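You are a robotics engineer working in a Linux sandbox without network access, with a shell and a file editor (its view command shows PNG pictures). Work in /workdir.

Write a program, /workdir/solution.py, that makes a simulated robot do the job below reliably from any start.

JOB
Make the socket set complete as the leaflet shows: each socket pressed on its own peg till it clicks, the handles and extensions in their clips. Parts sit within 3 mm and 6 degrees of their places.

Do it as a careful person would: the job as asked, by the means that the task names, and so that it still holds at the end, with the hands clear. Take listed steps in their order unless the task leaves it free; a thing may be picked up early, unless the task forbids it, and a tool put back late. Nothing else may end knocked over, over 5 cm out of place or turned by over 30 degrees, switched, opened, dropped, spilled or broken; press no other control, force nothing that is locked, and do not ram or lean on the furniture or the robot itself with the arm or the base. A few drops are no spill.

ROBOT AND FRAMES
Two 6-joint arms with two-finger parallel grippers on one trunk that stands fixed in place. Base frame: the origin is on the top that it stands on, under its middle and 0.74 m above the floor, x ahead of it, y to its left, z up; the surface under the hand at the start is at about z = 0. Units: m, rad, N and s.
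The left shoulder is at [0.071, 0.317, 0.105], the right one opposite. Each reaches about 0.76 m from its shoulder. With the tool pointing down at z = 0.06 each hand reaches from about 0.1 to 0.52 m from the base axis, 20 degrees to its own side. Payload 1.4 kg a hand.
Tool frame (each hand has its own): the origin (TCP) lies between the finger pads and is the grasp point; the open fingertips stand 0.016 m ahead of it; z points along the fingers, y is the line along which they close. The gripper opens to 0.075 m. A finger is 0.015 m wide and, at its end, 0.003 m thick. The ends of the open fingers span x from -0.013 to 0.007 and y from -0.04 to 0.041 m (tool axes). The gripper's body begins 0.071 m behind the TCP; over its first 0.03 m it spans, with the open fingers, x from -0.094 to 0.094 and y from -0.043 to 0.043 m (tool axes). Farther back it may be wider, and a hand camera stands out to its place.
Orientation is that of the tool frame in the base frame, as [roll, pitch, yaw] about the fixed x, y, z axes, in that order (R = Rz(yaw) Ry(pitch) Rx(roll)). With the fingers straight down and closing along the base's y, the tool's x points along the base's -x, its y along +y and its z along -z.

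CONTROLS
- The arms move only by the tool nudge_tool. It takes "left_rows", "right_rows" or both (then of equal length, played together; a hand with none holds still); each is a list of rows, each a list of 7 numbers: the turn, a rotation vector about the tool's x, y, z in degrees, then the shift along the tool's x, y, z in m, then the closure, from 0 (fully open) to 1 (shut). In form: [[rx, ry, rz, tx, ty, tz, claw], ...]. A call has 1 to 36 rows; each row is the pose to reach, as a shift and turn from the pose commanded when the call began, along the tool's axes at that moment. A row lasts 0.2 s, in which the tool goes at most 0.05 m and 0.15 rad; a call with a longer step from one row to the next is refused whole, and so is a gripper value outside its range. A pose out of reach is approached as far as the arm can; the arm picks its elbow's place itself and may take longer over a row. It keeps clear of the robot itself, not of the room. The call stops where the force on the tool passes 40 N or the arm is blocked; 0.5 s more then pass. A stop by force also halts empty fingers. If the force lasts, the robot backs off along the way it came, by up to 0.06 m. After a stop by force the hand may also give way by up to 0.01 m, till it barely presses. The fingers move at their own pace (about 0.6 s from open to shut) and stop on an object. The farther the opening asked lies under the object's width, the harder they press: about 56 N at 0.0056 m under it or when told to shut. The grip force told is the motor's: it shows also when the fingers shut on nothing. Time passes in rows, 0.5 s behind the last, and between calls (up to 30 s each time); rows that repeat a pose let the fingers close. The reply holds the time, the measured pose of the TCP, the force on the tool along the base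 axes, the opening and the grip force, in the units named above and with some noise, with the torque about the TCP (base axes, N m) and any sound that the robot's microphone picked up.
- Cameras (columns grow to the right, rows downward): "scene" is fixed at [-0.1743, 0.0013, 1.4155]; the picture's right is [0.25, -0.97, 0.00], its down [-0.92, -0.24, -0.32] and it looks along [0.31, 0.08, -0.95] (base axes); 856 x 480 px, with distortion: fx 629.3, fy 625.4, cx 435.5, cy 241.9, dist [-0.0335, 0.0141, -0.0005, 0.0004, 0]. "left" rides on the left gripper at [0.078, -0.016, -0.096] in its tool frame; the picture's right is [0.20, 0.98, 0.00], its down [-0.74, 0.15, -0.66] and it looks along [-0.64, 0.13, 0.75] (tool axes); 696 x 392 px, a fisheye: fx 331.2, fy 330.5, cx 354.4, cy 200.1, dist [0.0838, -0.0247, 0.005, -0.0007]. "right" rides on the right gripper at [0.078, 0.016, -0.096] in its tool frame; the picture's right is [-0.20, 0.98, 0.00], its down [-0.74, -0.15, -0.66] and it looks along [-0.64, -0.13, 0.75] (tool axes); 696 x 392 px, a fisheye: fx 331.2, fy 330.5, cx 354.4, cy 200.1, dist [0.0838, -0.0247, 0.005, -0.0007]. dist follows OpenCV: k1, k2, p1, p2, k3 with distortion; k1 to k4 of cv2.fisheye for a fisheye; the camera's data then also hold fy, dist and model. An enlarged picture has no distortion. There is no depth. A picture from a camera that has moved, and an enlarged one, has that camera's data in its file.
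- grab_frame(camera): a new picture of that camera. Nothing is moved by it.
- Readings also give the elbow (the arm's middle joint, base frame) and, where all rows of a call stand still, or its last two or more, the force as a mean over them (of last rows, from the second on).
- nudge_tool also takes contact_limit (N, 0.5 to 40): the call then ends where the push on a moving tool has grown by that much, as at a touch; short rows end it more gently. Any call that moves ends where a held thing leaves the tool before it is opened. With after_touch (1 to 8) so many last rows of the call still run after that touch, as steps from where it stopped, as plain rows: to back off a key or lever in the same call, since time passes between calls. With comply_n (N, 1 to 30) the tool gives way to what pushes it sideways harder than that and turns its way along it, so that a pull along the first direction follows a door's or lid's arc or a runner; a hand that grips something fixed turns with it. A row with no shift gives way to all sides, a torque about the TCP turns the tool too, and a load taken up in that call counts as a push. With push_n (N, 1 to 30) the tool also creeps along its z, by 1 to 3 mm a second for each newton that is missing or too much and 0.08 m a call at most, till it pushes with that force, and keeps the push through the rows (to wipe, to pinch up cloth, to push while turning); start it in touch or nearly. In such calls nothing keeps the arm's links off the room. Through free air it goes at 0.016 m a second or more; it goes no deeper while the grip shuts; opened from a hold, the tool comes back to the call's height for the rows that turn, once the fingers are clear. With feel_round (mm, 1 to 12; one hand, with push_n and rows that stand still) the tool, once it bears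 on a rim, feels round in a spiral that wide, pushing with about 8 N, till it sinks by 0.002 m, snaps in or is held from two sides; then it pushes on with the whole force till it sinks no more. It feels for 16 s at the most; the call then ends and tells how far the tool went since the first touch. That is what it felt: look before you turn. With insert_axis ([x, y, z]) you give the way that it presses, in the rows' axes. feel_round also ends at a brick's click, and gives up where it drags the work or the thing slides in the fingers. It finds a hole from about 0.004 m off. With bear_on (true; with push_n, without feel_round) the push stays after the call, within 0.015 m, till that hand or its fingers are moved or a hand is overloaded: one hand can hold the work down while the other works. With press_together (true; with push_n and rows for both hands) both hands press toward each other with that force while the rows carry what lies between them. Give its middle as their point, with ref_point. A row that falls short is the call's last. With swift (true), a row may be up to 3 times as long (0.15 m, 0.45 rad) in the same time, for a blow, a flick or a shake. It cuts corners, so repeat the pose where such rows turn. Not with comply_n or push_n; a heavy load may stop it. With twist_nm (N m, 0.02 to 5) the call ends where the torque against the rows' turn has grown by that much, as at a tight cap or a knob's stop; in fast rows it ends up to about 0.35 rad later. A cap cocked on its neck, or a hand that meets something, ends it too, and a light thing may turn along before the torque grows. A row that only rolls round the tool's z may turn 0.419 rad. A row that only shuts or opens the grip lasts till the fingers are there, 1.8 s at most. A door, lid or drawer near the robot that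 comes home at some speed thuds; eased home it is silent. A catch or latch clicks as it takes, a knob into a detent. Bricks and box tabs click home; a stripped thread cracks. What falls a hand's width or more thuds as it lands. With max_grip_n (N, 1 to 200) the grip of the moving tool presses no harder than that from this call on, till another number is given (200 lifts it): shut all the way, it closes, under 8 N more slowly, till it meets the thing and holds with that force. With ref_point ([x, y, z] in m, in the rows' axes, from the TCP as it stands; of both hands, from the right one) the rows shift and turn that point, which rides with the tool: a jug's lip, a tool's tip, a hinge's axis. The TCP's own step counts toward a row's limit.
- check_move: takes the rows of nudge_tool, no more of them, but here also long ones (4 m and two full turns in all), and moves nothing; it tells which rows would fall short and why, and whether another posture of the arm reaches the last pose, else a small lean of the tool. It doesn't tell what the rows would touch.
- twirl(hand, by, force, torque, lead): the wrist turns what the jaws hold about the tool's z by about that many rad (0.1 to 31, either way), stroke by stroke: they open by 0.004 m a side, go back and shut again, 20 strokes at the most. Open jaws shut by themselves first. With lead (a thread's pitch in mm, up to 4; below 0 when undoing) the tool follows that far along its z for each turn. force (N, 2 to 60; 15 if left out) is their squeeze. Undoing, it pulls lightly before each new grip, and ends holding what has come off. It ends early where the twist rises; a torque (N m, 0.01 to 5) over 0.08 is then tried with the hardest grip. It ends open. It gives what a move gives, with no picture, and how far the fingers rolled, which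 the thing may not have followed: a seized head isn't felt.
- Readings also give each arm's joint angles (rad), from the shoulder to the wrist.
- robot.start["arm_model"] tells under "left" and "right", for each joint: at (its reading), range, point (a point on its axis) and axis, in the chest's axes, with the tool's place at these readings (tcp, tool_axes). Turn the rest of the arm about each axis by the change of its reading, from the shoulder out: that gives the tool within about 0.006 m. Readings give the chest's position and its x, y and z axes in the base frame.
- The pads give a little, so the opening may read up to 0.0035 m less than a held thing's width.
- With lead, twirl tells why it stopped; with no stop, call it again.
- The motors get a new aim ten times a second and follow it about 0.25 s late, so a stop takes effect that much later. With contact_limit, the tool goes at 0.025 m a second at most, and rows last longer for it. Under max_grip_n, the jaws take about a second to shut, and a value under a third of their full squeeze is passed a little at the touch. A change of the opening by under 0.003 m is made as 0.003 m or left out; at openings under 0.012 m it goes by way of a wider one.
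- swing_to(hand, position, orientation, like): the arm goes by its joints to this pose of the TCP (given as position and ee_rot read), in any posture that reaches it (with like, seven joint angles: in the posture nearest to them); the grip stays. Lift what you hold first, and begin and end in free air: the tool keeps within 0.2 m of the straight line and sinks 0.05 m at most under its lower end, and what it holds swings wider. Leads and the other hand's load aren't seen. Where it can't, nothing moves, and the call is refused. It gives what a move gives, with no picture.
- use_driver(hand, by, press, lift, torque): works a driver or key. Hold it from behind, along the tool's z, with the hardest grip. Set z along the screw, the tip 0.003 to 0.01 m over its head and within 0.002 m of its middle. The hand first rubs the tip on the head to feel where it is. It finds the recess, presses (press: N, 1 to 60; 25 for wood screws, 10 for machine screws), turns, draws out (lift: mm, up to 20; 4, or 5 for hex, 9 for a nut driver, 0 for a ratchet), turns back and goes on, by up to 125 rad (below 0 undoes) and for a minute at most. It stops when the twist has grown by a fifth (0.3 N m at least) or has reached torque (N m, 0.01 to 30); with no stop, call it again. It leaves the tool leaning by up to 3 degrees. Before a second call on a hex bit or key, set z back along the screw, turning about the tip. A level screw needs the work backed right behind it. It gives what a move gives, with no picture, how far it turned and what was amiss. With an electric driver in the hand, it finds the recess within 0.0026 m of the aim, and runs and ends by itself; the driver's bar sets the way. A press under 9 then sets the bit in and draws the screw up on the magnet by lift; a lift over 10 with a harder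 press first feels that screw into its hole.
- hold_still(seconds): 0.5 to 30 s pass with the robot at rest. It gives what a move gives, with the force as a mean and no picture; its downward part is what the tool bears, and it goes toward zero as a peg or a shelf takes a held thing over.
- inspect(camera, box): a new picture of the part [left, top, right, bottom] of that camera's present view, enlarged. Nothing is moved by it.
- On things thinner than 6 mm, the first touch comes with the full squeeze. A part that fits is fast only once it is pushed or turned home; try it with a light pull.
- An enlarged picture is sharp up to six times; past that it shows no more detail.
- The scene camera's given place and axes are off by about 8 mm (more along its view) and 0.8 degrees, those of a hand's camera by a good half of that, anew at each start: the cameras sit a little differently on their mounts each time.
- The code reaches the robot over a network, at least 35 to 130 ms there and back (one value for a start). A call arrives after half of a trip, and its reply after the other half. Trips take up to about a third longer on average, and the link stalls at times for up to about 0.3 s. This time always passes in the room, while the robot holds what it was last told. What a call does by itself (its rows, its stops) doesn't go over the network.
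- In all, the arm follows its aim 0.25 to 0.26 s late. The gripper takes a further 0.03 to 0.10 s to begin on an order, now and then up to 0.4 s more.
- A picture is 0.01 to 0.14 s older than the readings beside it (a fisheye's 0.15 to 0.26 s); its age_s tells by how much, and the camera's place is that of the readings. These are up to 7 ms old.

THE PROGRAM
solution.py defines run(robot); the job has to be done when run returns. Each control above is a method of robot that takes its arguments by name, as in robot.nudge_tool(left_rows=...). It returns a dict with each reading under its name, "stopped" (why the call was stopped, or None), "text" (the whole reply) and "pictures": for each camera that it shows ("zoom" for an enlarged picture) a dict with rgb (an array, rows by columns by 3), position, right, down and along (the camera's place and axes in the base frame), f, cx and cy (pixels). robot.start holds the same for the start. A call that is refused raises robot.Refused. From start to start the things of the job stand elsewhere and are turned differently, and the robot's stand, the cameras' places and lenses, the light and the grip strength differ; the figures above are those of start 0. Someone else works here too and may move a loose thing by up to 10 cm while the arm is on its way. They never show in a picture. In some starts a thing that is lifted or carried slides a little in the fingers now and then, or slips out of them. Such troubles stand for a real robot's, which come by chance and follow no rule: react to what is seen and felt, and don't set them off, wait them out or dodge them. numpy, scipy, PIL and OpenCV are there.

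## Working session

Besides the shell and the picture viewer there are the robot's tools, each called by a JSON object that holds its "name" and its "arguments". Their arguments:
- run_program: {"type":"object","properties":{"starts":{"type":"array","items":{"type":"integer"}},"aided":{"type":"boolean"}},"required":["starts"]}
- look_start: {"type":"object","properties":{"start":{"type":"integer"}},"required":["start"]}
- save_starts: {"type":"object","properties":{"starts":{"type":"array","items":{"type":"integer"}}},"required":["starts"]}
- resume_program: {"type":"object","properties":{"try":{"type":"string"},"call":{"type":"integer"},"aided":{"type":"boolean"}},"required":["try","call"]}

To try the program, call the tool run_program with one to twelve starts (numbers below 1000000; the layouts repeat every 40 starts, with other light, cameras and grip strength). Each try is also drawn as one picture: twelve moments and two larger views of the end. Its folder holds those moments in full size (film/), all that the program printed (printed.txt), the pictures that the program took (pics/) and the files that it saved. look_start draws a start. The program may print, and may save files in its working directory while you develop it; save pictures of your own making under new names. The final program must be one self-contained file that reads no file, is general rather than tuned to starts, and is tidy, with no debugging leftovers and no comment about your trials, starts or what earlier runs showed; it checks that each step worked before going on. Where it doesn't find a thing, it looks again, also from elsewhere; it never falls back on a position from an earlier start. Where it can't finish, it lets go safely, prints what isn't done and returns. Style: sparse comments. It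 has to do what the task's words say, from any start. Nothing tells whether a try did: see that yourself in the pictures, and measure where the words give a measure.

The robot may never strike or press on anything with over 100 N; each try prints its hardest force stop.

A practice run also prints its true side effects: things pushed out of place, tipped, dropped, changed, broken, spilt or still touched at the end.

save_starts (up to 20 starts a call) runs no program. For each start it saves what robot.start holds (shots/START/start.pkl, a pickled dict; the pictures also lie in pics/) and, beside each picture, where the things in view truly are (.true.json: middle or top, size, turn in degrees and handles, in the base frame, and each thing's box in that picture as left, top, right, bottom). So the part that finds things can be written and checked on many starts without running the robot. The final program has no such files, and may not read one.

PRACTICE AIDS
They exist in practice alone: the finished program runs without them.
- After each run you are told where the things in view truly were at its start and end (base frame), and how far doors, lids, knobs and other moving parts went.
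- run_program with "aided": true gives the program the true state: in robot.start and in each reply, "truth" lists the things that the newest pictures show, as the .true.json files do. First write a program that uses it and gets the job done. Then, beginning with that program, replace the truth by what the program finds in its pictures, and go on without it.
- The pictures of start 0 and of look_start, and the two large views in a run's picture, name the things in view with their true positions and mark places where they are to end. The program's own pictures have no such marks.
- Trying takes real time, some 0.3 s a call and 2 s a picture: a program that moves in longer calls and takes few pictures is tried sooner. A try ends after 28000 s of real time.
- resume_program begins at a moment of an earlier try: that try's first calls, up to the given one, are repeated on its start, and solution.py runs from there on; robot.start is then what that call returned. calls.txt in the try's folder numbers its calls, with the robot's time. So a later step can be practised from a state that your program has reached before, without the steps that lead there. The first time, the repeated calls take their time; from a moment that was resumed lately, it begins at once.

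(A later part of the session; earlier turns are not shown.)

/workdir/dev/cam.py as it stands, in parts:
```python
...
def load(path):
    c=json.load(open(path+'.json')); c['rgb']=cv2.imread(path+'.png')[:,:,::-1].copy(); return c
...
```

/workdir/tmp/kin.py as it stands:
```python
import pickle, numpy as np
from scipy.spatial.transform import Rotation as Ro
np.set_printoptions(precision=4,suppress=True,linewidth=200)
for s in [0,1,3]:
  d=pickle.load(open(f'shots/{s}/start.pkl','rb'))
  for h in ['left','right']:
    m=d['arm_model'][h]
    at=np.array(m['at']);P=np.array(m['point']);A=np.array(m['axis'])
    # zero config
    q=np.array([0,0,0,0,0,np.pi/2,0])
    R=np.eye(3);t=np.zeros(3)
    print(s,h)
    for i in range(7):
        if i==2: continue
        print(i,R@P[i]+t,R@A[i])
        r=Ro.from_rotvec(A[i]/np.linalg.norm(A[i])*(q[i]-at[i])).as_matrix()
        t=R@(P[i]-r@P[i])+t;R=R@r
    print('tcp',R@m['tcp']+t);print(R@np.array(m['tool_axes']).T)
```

View /workdir/tmp/a.png

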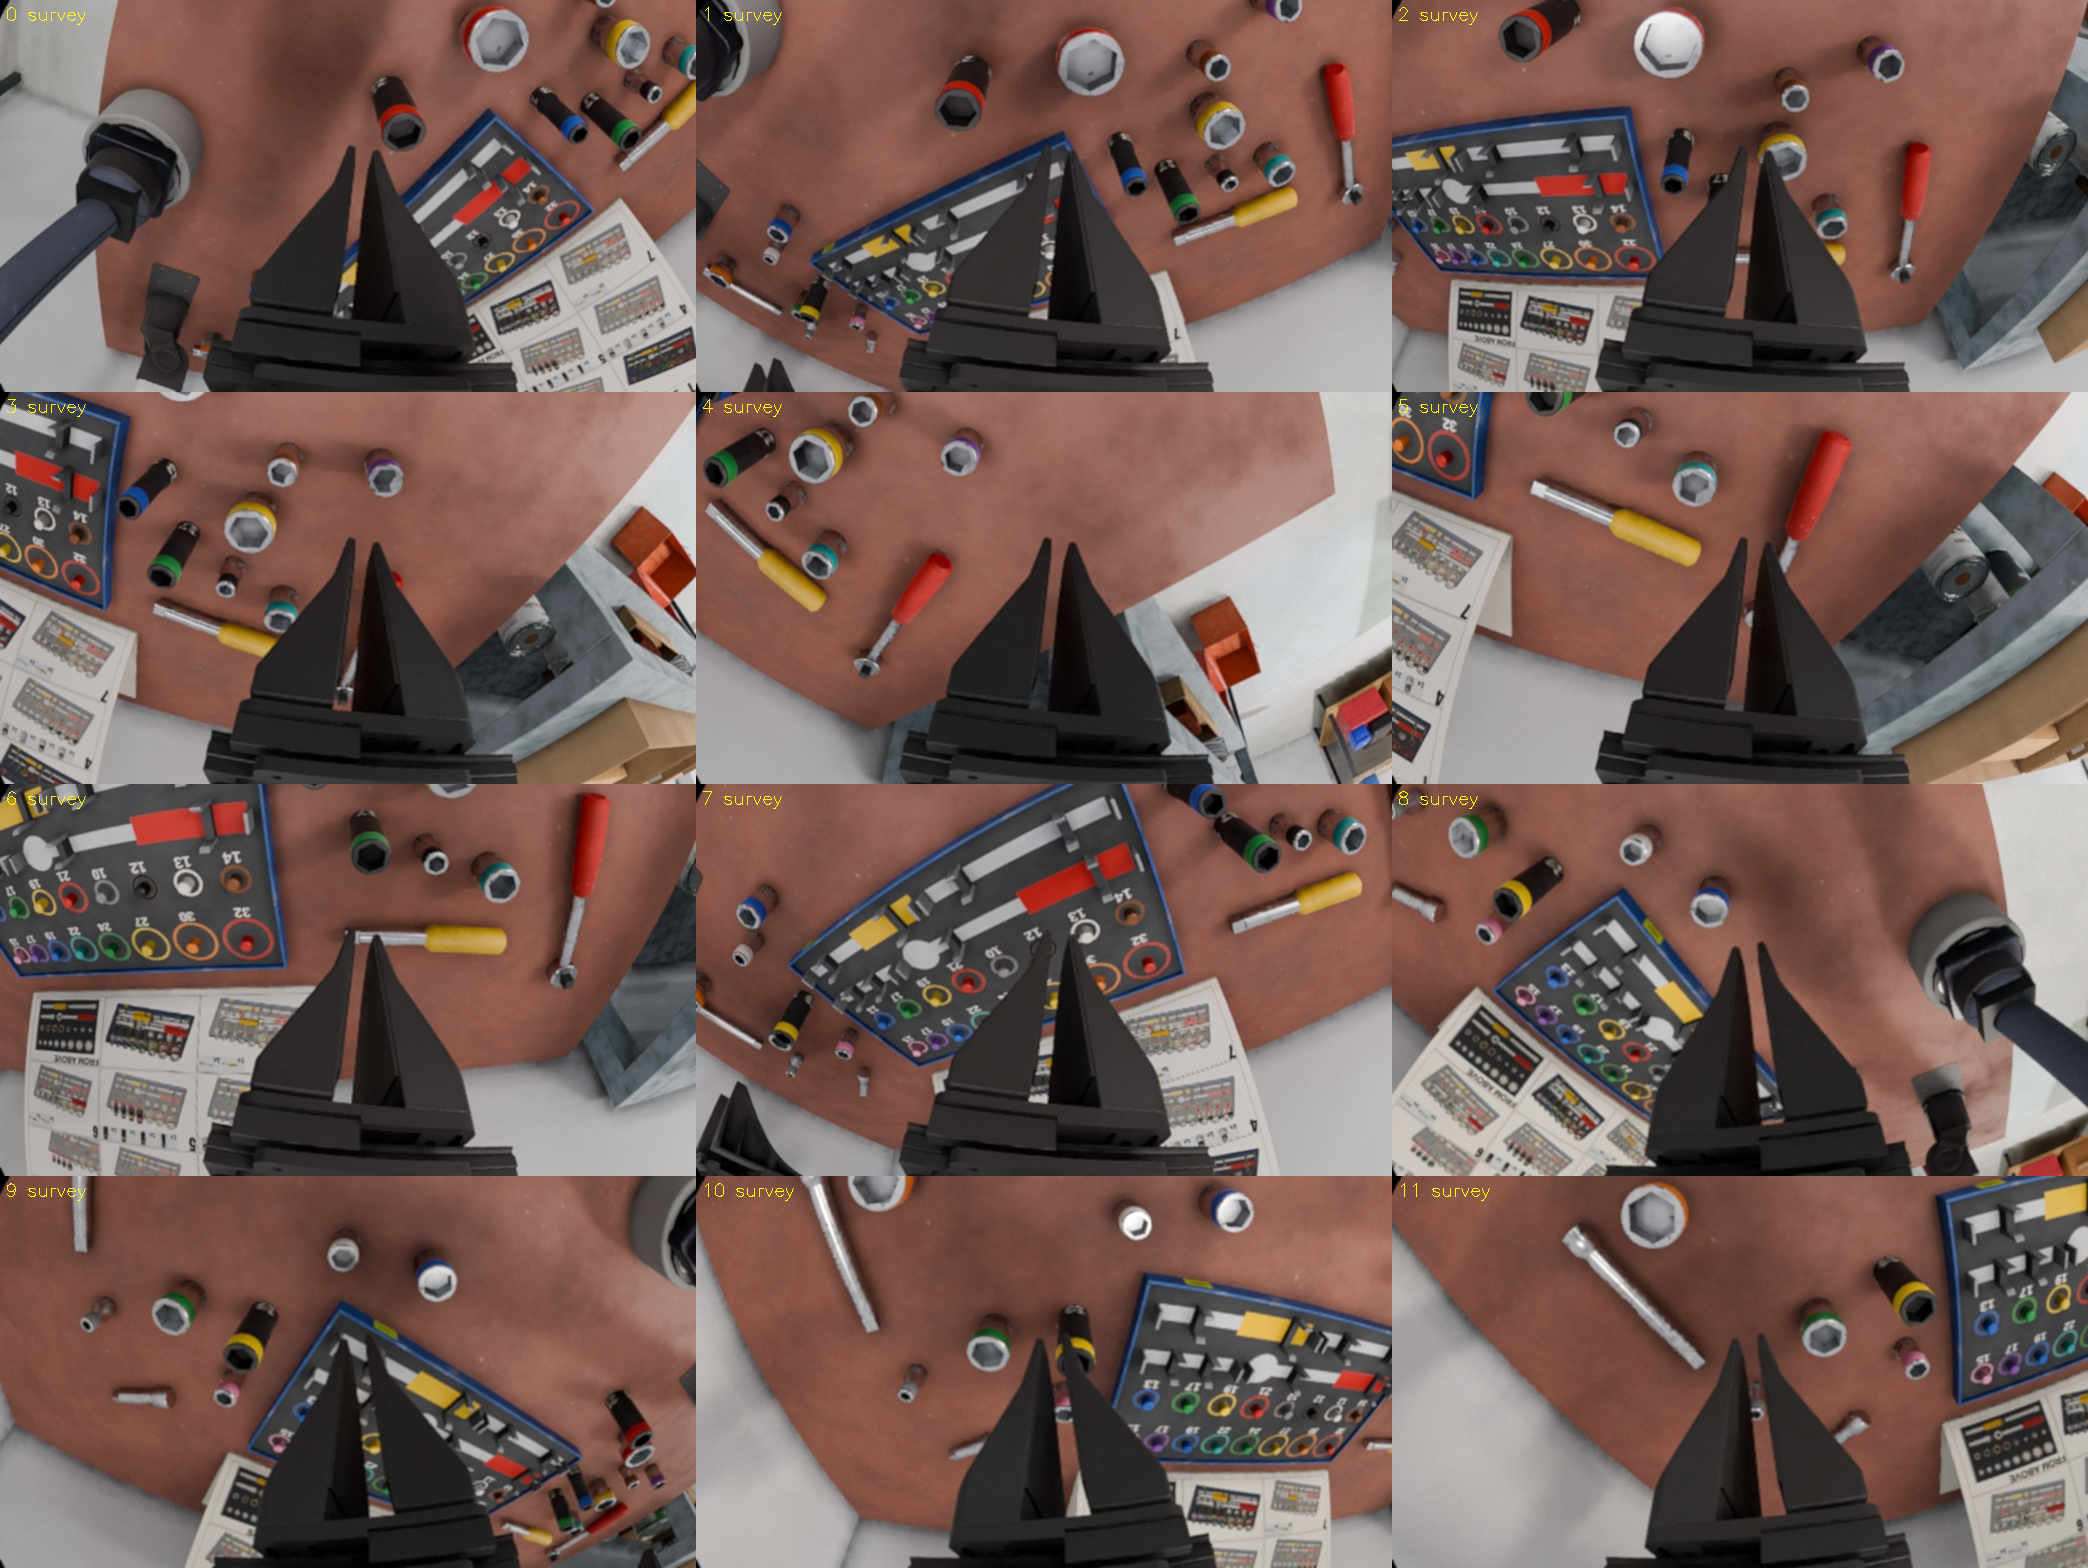

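```bash
cd /workdir; ls; ls dev tmp runs; wc -l dev/*.py; cat dev/kin.py dev/cam.py
```

```text
dev
pics
runs
shots
solution.py
start0
tmp
dev:
base.py
cam.py
exp1.py
exp2.py
exp3.py
exp4.py
exp5.py
kin.py
track.py

runs:
002_start1
004_start7
005_start11
006_start11
007_start11
008_start12
009_start0
009_start11
009_start13
009_start2
009_start25
009_start6
010_start0
010_start13
010_start15
010_start25
010_start29
010_start4

tmp:
a.png
ba.py
grip.py
kfit.py
kfit2.py
kin.py
mont.py
pnp.pkl
q.pkl
rect.py
room.py
sheet.py
sheet0.png
sheet16.png
sheet24.png
sheet32.png
sheet8.png
stats.py
t1.py
ws.py
   46 dev/base.py
   25 dev/cam.py
   15 dev/exp1.py
   28 dev/exp2.py
   28 dev/exp3.py
   18 dev/exp4.py
   41 dev/exp5.py
   26 dev/kin.py
   87 dev/track.py
  314 total
import numpy as np
from scipy.spatial.transform import Rotation as Ro
def rot(v): return Ro.from_rotvec(v).as_matrix()
def tool_R(yaw,tilt=0.0):
    return rot([0,0,yaw])@rot([0,np.pi-tilt,0])
L1=0.264;L2=np.hypot(0.06,0.245);B2=np.arctan2(0.06,0.245);L3=0.074;WT=np.array([0.044,0,0.1663])
LO=np.array([-2.583,-1.536,0.035,-1.536,-1.536,-2.059]);HI=np.array([2.583,2.059,3.054,1.536,1.536,2.059])
def ik(base,p,R):
    w=p-R@WT-base
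    q1=np.arctan2(w[1],w[0])
    M=rot([0,0,-q1])@R
    q5=-np.arcsin(M[1,2]); phi=np.arctan2(M[0,2],M[2,2])%(2*np.pi); q6=np.arctan2(M[1,0],M[1,1])
    x=np.hypot(w[0],w[1])-0.02-L3*np.sin(phi); z=w[2]-L3*np.cos(phi)
    c=(x*x+z*z-L1**2-L2**2)/(2*L1*L2)
    if abs(c)>1: return None
    e=np.arccos(c)
    q2=np.arctan2(x,z)-np.arctan2(L2*np.sin(e),L1+L2*np.cos(e))
    q3=e+B2
    return np.array([q1,q2,q3,phi-q2-q3,q5,q6])
def fk(base,q):
    R=rot([0,0,q[0]]);p=base+R@[0.02,0,0]
    R=R@rot([0,q[1],0]);p=p+R@[0,0,L1]
    R=R@rot([0,q[2],0]);p=p+R@[-0.06,0,0.245]
    R=R@rot([0,q[3],0]);p=p+R@[0,0,L3]
    R=R@rot([q[4],0,0])@rot([0,0,q[5]])
    return p+R@WT,R
import numpy as np, cv2, json
def load(path):
    c=json.load(open(path+'.json')); c['rgb']=cv2.imread(path+'.png')[:,:,::-1].copy(); return c
def camR(c): 
    R=np.array([c['right'],c['down'],c['along']]).T
    u,s,v=np.linalg.svd(R); return u@v
def projc(c,X):
    X=np.asarray(X,float);x,y,z=X[...,0],X[...,1],X[...,2]
    m=c.get('model');f=c['f'];fy=c.get('fy',f)
    if m=='fisheye':
        r=np.hypot(x,y)+1e-12;t=np.arctan2(r,z);k=c['dist'];t2=t*t
        s=t*(1+t2*(k[0]+t2*(k[1]+t2*(k[2]+t2*k[3]))))/r
        a,b=x*s,y*s
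    else:
        a,b=x/z,y/z
        if m=='radial':
            k1,k2,p1,p2,k3=c['dist'];r2=a*a+b*b;g=1+r2*(k1+r2*(k2+r2*k3))
            a,b=a*g+2*p1*a*b+p2*(r2+2*a*a),b*g+p1*(r2+2*b*b)+2*p2*a*b
    return np.stack([f*a+c['cx'],fy*b+c['cy']],-1)
def proj(c,P): return projc(c,(np.asarray(P)-c['position'])@camR(c))
def rectify(c,o,ux,uy,w,h,res):
    gx,gy=np.meshgrid((np.arange(int(w/res))+0.5)*res-w/2,h/2-(np.arange(int(h/res))+0.5)*res)
    P=np.asarray(o)+gx[...,None]*np.asarray(ux)+gy[...,None]*np.asarray(uy)
    m=proj(c,P).astype(np.float32)
    return cv2.remap(c['rgb'],m[...,0],m[...,1],cv2.INTER_LINEAR)
```

```bash
cd /workdir; cat dev/base.py dev/track.py dev/exp5.py tmp/mont.py
```

```text
import numpy as np, cv2, pickle, time, os
from scipy.spatial.transform import Rotation as Ro
np.set_printoptions(precision=4,suppress=True,linewidth=200)
def rvec(R): return Ro.from_matrix(R).as_rotvec()
def okq(q): return q is not None and (q>LO+0.01).all() and (q<HI-0.01).all()
class Arm:
    def __init__(s,robot,hand):
        s.robot=robot;s.hand=hand;s.r=robot.start
        s.base=np.array([0.06,0.3 if hand=='left' else -0.3,0.105])
        s.qc=s.q();s.claw=0.0;s.dt=0;s.log=[]
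        s.off=np.zeros(6);s.dead=np.array([8,16,17,11,12,17])*1e-3;s.bias=np.array([0,0,4,0,0,0])*1e-3
    def meas(s):
        return np.array(s.r[s.hand+'_position']),Ro.from_euler('xyz',s.r[s.hand+'_ee_rot']).as_matrix()
    def q(s): return ik(s.base,*s.meas())
    def true(s): return fk(s.base,s.q()+s.off)
    def swing(s,p,R):
        s.qc=ik(s.base,p,R)-s.off;p,R=fk(s.base,s.qc)
        s.r=s.robot.swing_to(hand=s.hand,position=list(map(float,p)),orientation=Ro.from_matrix(R).as_euler('xyz').tolist())
        return s.r
    def send(s,qs,claw=None,**kw):
        if claw is not None:s.claw=claw
        p0,R0=fk(s.base,s.qc);rows=[]
        for q in qs:
            p,R=fk(s.base,q);rows.append([*map(float,np.degrees(rvec(R0.T@R))),*map(float,R0.T@(p-p0)),s.claw])
        t=time.time()
        s.r=s.robot.nudge_tool(**{s.hand+'_rows':rows},**kw)
        s.dt=time.time()-t
        s.qc=qs[-1];s.log.append((np.array(qs),s.r))
        extra=[l for l in s.r['text'].split('\n') if not l.startswith(('time','left','right','chest'))]
        if extra: print('   TEXT',extra)
        return s.r
    def go(s,p,R,step=0.025,astep=0.09,hold=0,**kw):
        p=np.array(p,float);p0,R0=s.true();d=p-p0;w=rvec(R0.T@R)
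        n=int(max(1,np.ceil(np.linalg.norm(d)/step),np.ceil(np.linalg.norm(w)/astep)))
        prev=s.q();qs=[]
        fr=np.r_[np.arange(1,n)/n,1-0.3/n,1] if n>1 else [1]
        for k in fr:
            q=ik(s.base,p0+d*k,R0@rot(w*k))
            assert okq(q),(p,q)
            q=q-s.off
            qs.append(q-s.bias+s.dead*np.clip((q-prev)/0.002,-1,1));prev=q
        s.want=p,R
        return s.send(qs+qs[-1:]*hold,**kw)
    def show(s,tag=''):
        p,R=s.true()
        print(tag,'t',s.r['time'],'p',p,'err',((p-s.want[0])*1000).round(1),np.degrees(rvec(R@s.want[1].T)).round(1),'dq',((s.q()-s.qc)*1000).round(0),'F',s.r[s.hand+'_ft_force'],'w',s.r[s.hand+'_gripper_width'],s.r[s.hand+'_grasp_force'],'stop',s.r['stopped'])
import numpy as np, cv2
from cam import *
from kin import rot
COL=dict(red=(190,45,40),orange=(215,120,40),yellow=(210,180,60),green=(55,140,70),teal=(55,160,155),blue=(45,90,175),purple=(115,70,155),pink=(205,130,155),brown=(115,72,45),white=(205,208,205),black=(28,28,28),grey=(115,122,128))
PLATE=np.array((62,65,66.));STEEL=np.array((165,172,178.))
ZP=0.010
RINGS=[('red',-150.6,78,44),('orange',-96.7,78,42),('yellow',-46,78,38),('green',.5,78,34),('teal',43.8,78,31),('blue',83.8,78,27.5),('purple',120.4,78,25),('pink',154.6,78,22)]+[(c,(i-3.5)*43.36,14,d) for i,(c,d) in enumerate([('brown',22),('white',22),('black',22),('grey',22),('red',30),('yellow',27.5),('green',25),('blue',22)])]
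def holder_edges():
    P=[];N=[];D=[];G=[]
    def add(p,n,d,g):
        P.append(np.c_[p*1e-3,np.full(len(p),ZP)]);N.append(np.c_[n,np.zeros(len(p))]);D.append(np.tile(d,(len(p),1)));G.append(np.full(len(p),g))
    for i,(c,u,v,d) in enumerate(RINGS):
        a=np.linspace(0,2*np.pi,int(d*1.3),endpoint=False);n=np.c_[np.cos(a),np.sin(a)]
        add([u,v]+n*(d/2+2.5),n,PLATE-COL[c],2*i);add([u,v]+n*(d/2-0.5),-n,PLATE-COL[c],2*i+1)
    g=32
    for u0,u1,v,w,c in [(-170,-73,-38,25,COL['red']),(-72,24,-38,14.6,STEEL),(79,169,-38,14.6,STEEL),(-168,-8,-84,14.6,STEEL),(8,88,-84,25,COL['yellow']),(89,168,-84,14.6,STEEL)]:
        u=np.arange(u0+2,u1-1,3.)
        for s in(-1,1):
            add(np.c_[u,u*0+v+s*w/2],np.tile([0,s],(len(u),1)),PLATE-c,g);g+=1
    a=np.radians(np.r_[30:151:8,210:331:8]);n=np.c_[np.cos(a),np.sin(a)];add([41.8,-38]+n*18.2,n,PLATE-STEEL,g);g+=1
    v=np.arange(-6,7,2.)
    add(np.c_[v*0-72.5,v-38],np.tile([1,0],(len(v),1)),STEEL-COL['red'],g);g+=1
    add(np.c_[v*0+88.3,v-84],np.tile([1,0],(len(v),1)),STEEL-COL['yellow'],g)
    return map(np.concatenate,(P,N,D,G))
HP,HN,HD,HG=holder_edges()
def template(res):
    w,h=int(0.37/res),int(0.224/res)
    u,v=np.meshgrid(((np.arange(w)+.5)*res-.185)*1e3,(.112-(np.arange(h)+.5)*res)*1e3)
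    im=np.tile(PLATE,(h,w,1))
    for c,a,b,d in RINGS:
        r=np.hypot(u-a,v-b);im[(abs(r-d/2-1)<1.6)|(r<6)]=COL[c]
    for u0,u1,vv,ww,c in [(-170,-73,-38,25,COL['red']),(-73,24,-38,14.6,STEEL),(79,169,-38,14.6,STEEL),(-168,-8,-84,14.6,STEEL),(8,88,-84,25,COL['yellow']),(88,168,-84,14.6,STEEL)]:
        im[(u>u0)&(u<u1)&(abs(v-vv)<ww/2)]=c
    im[np.hypot(u-41.8,v+38)<18.2]=STEEL
    im[(abs(u)>182)|(abs(v)>109)]=(35,65,115)
    return im.astype(np.float32)
def band(im,s):
    im=im.astype(np.float32)
    im=cv2.GaussianBlur(im,(0,0),s)-cv2.GaussianBlur(im,(0,0),s*4)
    return im@np.array([[.5,.8,.5],[.5,-.8,.5],[.5,0,-1]],np.float32)
def coarse(c,R,t,span=0.06,yaws=np.arange(-10,11,2.5)):
    # R,t: holder -> camera
    res=0.002;T=band(cv2.resize(template(res/2),None,fx=.5,fy=.5,interpolation=cv2.INTER_AREA),1.2);best=(-1,)
    h,w=T.shape[:2];m=int(span/res)
    gx,gy=np.meshgrid((np.arange(-m,w+m)+.5)*res-.185,.112-(np.arange(-m,h+m)+.5)*res)
    src=cv2.GaussianBlur(c['rgb'],(0,0),1.0)
    for y in yaws:
        Ry=R@rot([0,0,np.radians(y)])
        X=np.stack([gx,gy,gx*0+ZP],-1)@Ry.T+t
        mm=projc(c,X).astype(np.float32)
        ok=(mm[...,0]>0)&(mm[...,1]>0)&(mm[...,0]<src.shape[1]-1)&(mm[...,1]<src.shape[0]-1)&(X[...,2]>0)
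        im=band(cv2.remap(src,mm[...,0],mm[...,1],cv2.INTER_LINEAR,borderMode=cv2.BORDER_REPLICATE),1.2)*ok[...,None]
        im=im/(np.linalg.norm(im,axis=2,keepdims=True)+15)
        s=cv2.matchTemplate(im,T/(np.linalg.norm(T,axis=2,keepdims=True)+15),cv2.TM_CCORR)
        _,v,_,l=cv2.minMaxLoc(s)
        if v>best[0]: best=(v,Ry,t+Ry@[(l[0]-m)*res,-(l[1]-m)*res,0])
    return best
def match(c,img,R,t,P,N,D,rng):
    X=P@R.T+t;x=projc(c,X)
    T=np.cross([0,0,1.],N)
    tx=projc(c,X+1e-4*T@R.T)-x;nx=projc(c,X+1e-4*N@R.T)-x
    n=np.c_[tx[:,1],-tx[:,0]];n/=np.linalg.norm(n,axis=1,keepdims=True)+1e-12;n*=np.sign((n*nx).sum(1))[:,None]
    s=np.arange(-rng-1,rng+1.01,0.5)
    m=(x[:,None]+n[:,None]*s[:,None]).astype(np.float32)
    pr=cv2.remap(img,m[...,0],m[...,1],cv2.INTER_LINEAR,borderMode=cv2.BORDER_REPLICATE)
    g=pr[:,2:]-pr[:,:-2];d=D/np.linalg.norm(D,axis=1,keepdims=True)
    a=(g*d[:,None]).sum(2);cs=a/(np.linalg.norm(g,axis=2)+1e-6)
    sc=a*np.clip((cs-0.7)/0.2,0,1);s=s[1:-1]
    k=np.argmax((sc*np.exp(-0.5*(s/rng)**2))[:,1:-1],1)+1;i=np.arange(len(k))
    a0,a1,a2=a[i,k-1],a[i,k],a[i,k+1]
    off=s[k]+0.5*np.clip(0.5*(a0-a2)/np.minimum(a0-2*a1+a2,-1e-6),-1,1)
    h,w=img.shape[:2]
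    ok=(sc[i,k]>np.maximum(4,0.08*np.linalg.norm(D,axis=1)))&(x[:,0]>3)&(x[:,1]>3)&(x[:,0]<w-4)&(x[:,1]<h-4)&(X[:,2]>0.02)
    return ok,x+n*off[:,None],n
def refine(c,R,t,rngs=(12,8,5,3,2,2)):
    img=cv2.GaussianBlur(c['rgb'].astype(np.float32),(0,0),0.8)
    for rng in rngs:
        ok,y,n=match(c,img,R,t,HP,HN,HD,rng)
        P,y,n=HP[ok],y[ok],n[ok]
        for it in range(5):
            X=P@R.T+t;x=projc(c,X);r=((y-x)*n).sum(1)
            G=np.stack([((projc(c,X+1e-5*e)-x)*n).sum(1)/1e-5 for e in np.eye(3)],1)
            J=np.c_[np.cross(X,G),G]
            w=1/(1+(r/(rng*0.25))**2)
            H=J.T@(J*w[:,None])+np.diag([100]*3+[1e3]*3)
            d=np.linalg.solve(H,J.T@(w*r));R=rot(d[:3])@R;t=rot(d[:3])@t+d[3:]
    return R,t,dict(n=int((abs(r)<1).sum()),tot=int(ok.sum()),rms=float(np.sqrt(np.mean(r[abs(r)<1]**2))),H=H,idx=np.where(ok)[0],y=y,nn=n,r=r)
def run(robot):
    arms={h:Arm(robot,h) for h in('left','right')};pics=[];th={}
    def note(r):
        for t in r.get('truth',[]): th[t['name']]=t
    note(robot.start);hy=th['socket holder']['centre'][1];hx=th['socket holder']['centre'][0]
    def pol(a,r,ang,z,tilt=0): return a.base*[1,1,0]+[r*np.cos(ang),r*np.sin(ang),z],tool_R(ang,tilt)
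    def jgo(a,p,R,claw=None):
        q=ik(a.base,p,R);assert okq(q),(p,q)
        q0=a.q();n=int(np.ceil(max(abs(q-q0).max()/0.05,2)))
        qs=[q0+(q-q0)*k/n for k in range(1,n+1)];qs=[x-a.bias+a.dead*np.clip((q-q0)/0.004,-1,1) for x in qs]
        qs=[np.clip(x,LO+.002,HI-.002) for x in qs]+[np.clip(qs[-1],LO+.002,HI-.002)]
        for i in range(0,len(qs),36): a.send(qs[i:i+36],claw=claw)
    for a in arms.values():
        a.swing(*pol(a,0.2,a.q()[0],0.15,0.03))
    for h,a in arms.items():
        sg=1 if h=='left' else -1
        angs=[np.radians(d*sg) for d in(-70,-42,-14,14,42,70,98)]
        for r,z,tilt,seq in((0.16,0.15,0.0,angs),(0.29,0.16,0.05,angs[::-1])):
            for ang in seq:
                p,R=pol(a,r,ang,z,tilt);look=pol(a,r+0.1,ang,0)[0]
                if abs(look[1]-hy)>0.56 or (r>0.2 and (abs(ang)>1.3 or ang*sg<-1)): continue
                if h=='right' and hy>0.12 and ang>1.0 and r<0.2: p,R=pol(a,0.19,ang,z,tilt)
                jgo(a,p,R,claw=0.9)
                g=robot.grab_frame(camera=h);note(g);pics.append(('survey',h,a.r,a.qc,g))
        jgo(a,*pol(a,0.2,0,0.15,0.03))
    for h,a in arms.items():
        for n,t in sorted(th.items(),key=lambda kv:kv[1]['centre'][1]):
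            c=np.array(t['centre'])
            if n=='socket holder' or (c[1]>0)!=(h=='left'): continue
            d=c[:2]-a.base[:2];ang=np.arctan2(d[1],d[0]);r=np.hypot(*d)
            if r<0.12: continue
            p,R=pol(a,min(r,0.47)-0.02,ang,0.105,0.1 if r<0.42 else 0.25)
            if np.hypot(*p[:2])<0.12: continue
            jgo(a,p,R,claw=0.3)
            g=robot.grab_frame(camera=h);note(g);pics.append((n,h,a.r,a.qc,g))
            if 'socket' in n:
                x=proj(g['pictures'][h],c);x=np.clip(x,[70,70],[620,320])
                g=robot.inspect(camera=h,box=[int(x[0]-70),int(x[1]-70),int(x[0]+70),int(x[1]+70)]);pics.append((n,h,a.r,a.qc,g))
        jgo(a,*pol(a,0.2,0,0.15,0.03))
    pickle.dump((pics,th,robot.start),open('log.pkl','wb'))
    print(len(th),len(pics))
import sys,pickle,numpy as np,cv2
pics=pickle.load(open(sys.argv[1],'rb'))[0]
idx=eval(sys.argv[2]);cols=int(sys.argv[3]) if len(sys.argv)>3 else 3
sc=float(sys.argv[4]) if len(sys.argv)>4 else 1
ims=[]
for i in idx:
    tag,g=pics[i][0],pics[i][-1]
    im=list(g['pictures'].values())[0]['rgb'][:,:,::-1].copy()
    im=cv2.resize(im,None,fx=sc,fy=sc,interpolation=cv2.INTER_AREA)
    cv2.putText(im,f'{i} {tag}',(5,20),0,0.6,(0,255,255),1);ims.append(im)
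while len(ims)%cols: ims.append(ims[0]*0)
cv2.imwrite('tmp/a.png',np.vstack([np.hstack(ims[i:i+cols]) for i in range(0,len(ims),cols)]))
```

```bash
cd /workdir; python -c "
import pickle
p=pickle.load(open('runs/010_start0/log.pkl','rb'))[0]
for i,x in enumerate(p): print(i,x[0],x[1],list(x[-1]['pictures'].keys()),end=' | ')
"; python - <<'E'
import pickle,cv2,numpy as np
p=pickle.load(open('/workdir/runs/010_start0/log.pkl','rb'))[0]
ims=[]
for x in p:
    if 'zoom' in x[-1]['pictures']:
        im=x[-1]['pictures']['zoom']['rgb'][:,:,::-1].copy(); im=cv2.resize(im,(400,400),interpolation=cv2.INTER_AREA); cv2.putText(im,x[0],(5,20),0,0.6,(0,255,255),1);ims.append(im)
while len(ims)%4: ims.append(ims[0]*0)
cv2.imwrite('/workdir/tmp/a.png',np.vstack([np.hstack(ims[i:i+4]) for i in range(0,len(ims),4)]))
E
```

```text
0 survey left ['left'] | 1 survey left ['left'] | 2 survey left ['left'] | 3 survey left ['left'] | 4 survey left ['left'] | 5 survey left ['left'] | 6 survey left ['left'] | 7 survey left ['left'] | 8 survey left ['left'] | 9 survey left ['left'] | 10 survey left ['left'] | 11 survey left ['left'] | 12 survey right ['right'] | 13 survey right ['right'] | 14 survey right ['right'] | 15 survey right ['right'] | 16 survey right ['right'] | 17 survey right ['right'] | 18 red-banded socket left ['left'] | 19 red-banded socket left ['zoom'] | 20 brown-banded socket left ['left'] | 21 brown-banded socket left ['zoom'] | 22 yellow-banded socket left ['left'] | 23 yellow-banded socket left ['zoom'] | 24 purple-banded socket left ['left'] | 25 purple-banded socket left ['zoom'] | 26 spinner handle left ['left'] | 27 teal-banded socket left ['left'] | 28 teal-banded socket left ['zoom'] | 29 black-banded socket left ['left'] | 30 black-banded socket left ['zoom'] |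 31 ratchet handle left ['left'] | 32 long extension right ['right'] | 33 grey-banded socket right ['right'] | 34 grey-banded socket right ['zoom'] | 35 orange-banded socket right ['right'] | 36 orange-banded socket right ['zoom'] | 37 short extension right ['right'] | 38 green-banded socket right ['right'] | 39 green-banded socket right ['zoom'] | 40 white-banded socket right ['right'] | 41 white-banded socket right ['zoom'] | 42 pink-banded socket right ['right'] | 43 pink-banded socket right ['zoom'] | 44 blue-banded socket right ['right'] | 45 blue-banded socket right ['zoom'] | 
```

View /workdir/tmp/a.png

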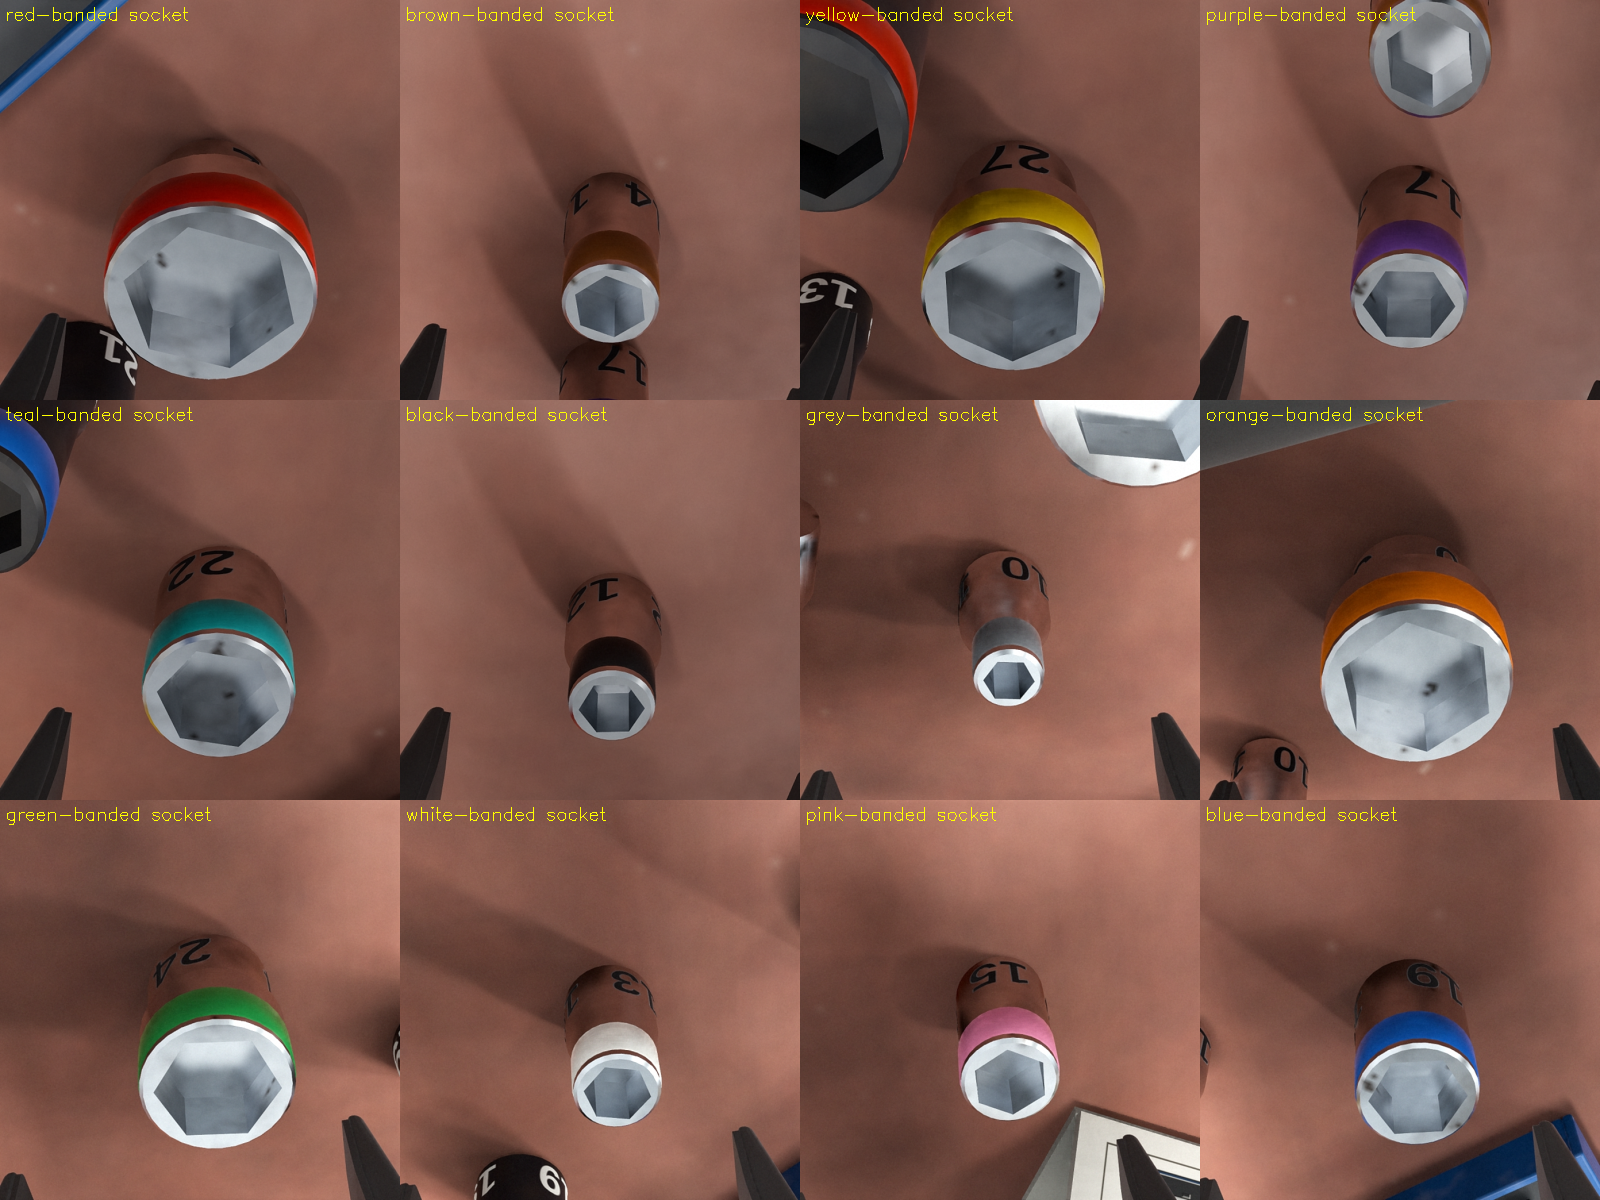

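```bash
cd /workdir; python tmp/mont.py runs/010_start0/log.pkl "[19,34,28,21]" 2; python -c "
import pickle
p,th,s=pickle.load(open('runs/010_start0/log.pkl','rb'))
for k,v in th.items(): print(k,{a:b for a,b in v.items() if a not in('name','box')})
print({k:v for k,v in p[19][-1]['pictures']['zoom'].items() if k!='rgb'})
"
```

```text
socket holder {'centre': [0.267, 0.187, 0.018], 'size': [0.37, 0.224, 0.035], 'yaw': -95.0, 'tilt': 0, 'foot_top_z': [0.0, 0.035]}
ratchet handle {'centre': [0.374, 0.636, 0.017], 'size': [0.23, 0.036, 0.036], 'yaw': -2.0, 'tilt': 1, 'foot_top_z': [-0.004, 0.037]}
short extension {'centre': [0.468, -0.165, 0.01], 'size': [0.09, 0.022, 0.022], 'yaw': -117.0, 'tilt': 15, 'foot_top_z': [-0.006, 0.025]}
long extension {'centre': [0.287, -0.26, 0.009], 'size': [0.16, 0.022, 0.022], 'yaw': 2.0, 'tilt': 15, 'foot_top_z': [-0.006, 0.024]}
spinner handle {'centre': [0.445, 0.507, 0.013], 'size': [0.16, 0.026, 0.026], 'yaw': -113.0, 'tilt': 15, 'foot_top_z': [-0.003, 0.029]}
red-banded socket {'centre': [0.222, 0.426, 0.021], 'size': [0.044, 0.044, 0.042], 'yaw': -90.0, 'tilt': 0, 'foot_top_z': [0.0, 0.042]}
orange-banded socket {'centre': [0.149, -0.202, 0.021], 'size': [0.042, 0.042, 0.042], 'yaw': 10.0, 'tilt': 0, 'foot_top_z': [0.0, 0.042]}
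yellow-banded socket {'centre': [0.296, 0.497, 0.021], 'size': [0.038, 0.038, 0.042], 'yaw': 79.0, 'tilt': 0, 'foot_top_z': [0.0, 0.042]}
green-banded socket {'centre': [0.285, -0.113, 0.021], 'size': [0.034, 0.034, 0.042], 'yaw': 86.0, 'tilt': 0, 'foot_top_z': [0.0, 0.042]}
teal-banded socket {'centre': [0.362, 0.552, 0.019], 'size': [0.031, 0.031, 0.038], 'yaw': -141.0, 'tilt': 0, 'foot_top_z': [0.0, 0.038]}
blue-banded socket {'centre': [0.156, -0.041, 0.019], 'size': [0.027, 0.027, 0.038], 'yaw': -64.0, 'tilt': 0, 'foot_top_z': [0.0, 0.038]}
purple-banded socket {'centre': [0.128, 0.504, 0.019], 'size': [0.025, 0.025, 0.038], 'yaw': -39.0, 'tilt': 0, 'foot_top_z': [0.0, 0.038]}
pink-banded socket {'centre': [0.399, -0.059, 0.019], 'size': [0.022, 0.022, 0.038], 'yaw': 177.0, 'tilt': 0, 'foot_top_z': [0.0, 0.038]}
brown-banded socket {'centre': [0.117, 0.454, 0.019], 'size': [0.022, 0.022, 0.038], 'yaw': -64.0, 'tilt': 0, 'foot_top_z': [0.0, 0.038]}
white-banded socket {'centre': [0.211, -0.071, 0.019], 'size': [0.022, 0.022, 0.038], 'yaw': -86.0, 'tilt': 0, 'foot_top_z': [0.0, 0.038]}
black-banded socket {'centre': [0.186, 0.571, 0.019], 'size': [0.022, 0.022, 0.038], 'yaw': 136.0, 'tilt': 0, 'foot_top_z': [0.0, 0.038]}
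grey-banded socket {'centre': [0.218, -0.206, 0.019], 'size': [0.022, 0.022, 0.038], 'yaw': 133.0, 'tilt': 0, 'foot_top_z': [0.0, 0.038]}
{'position': array([0.1451, 0.3488, 0.1938]), 'right': array([-0.7552,  0.6554, -0.0155]), 'down': array([0.4399, 0.524 , 0.7294]), 'along': array([ 0.4861,  0.5439, -0.6839]), 'f': 1513.9, 'cx': 390.1, 'cy': 764.9, 'age_s': 0.226}
```

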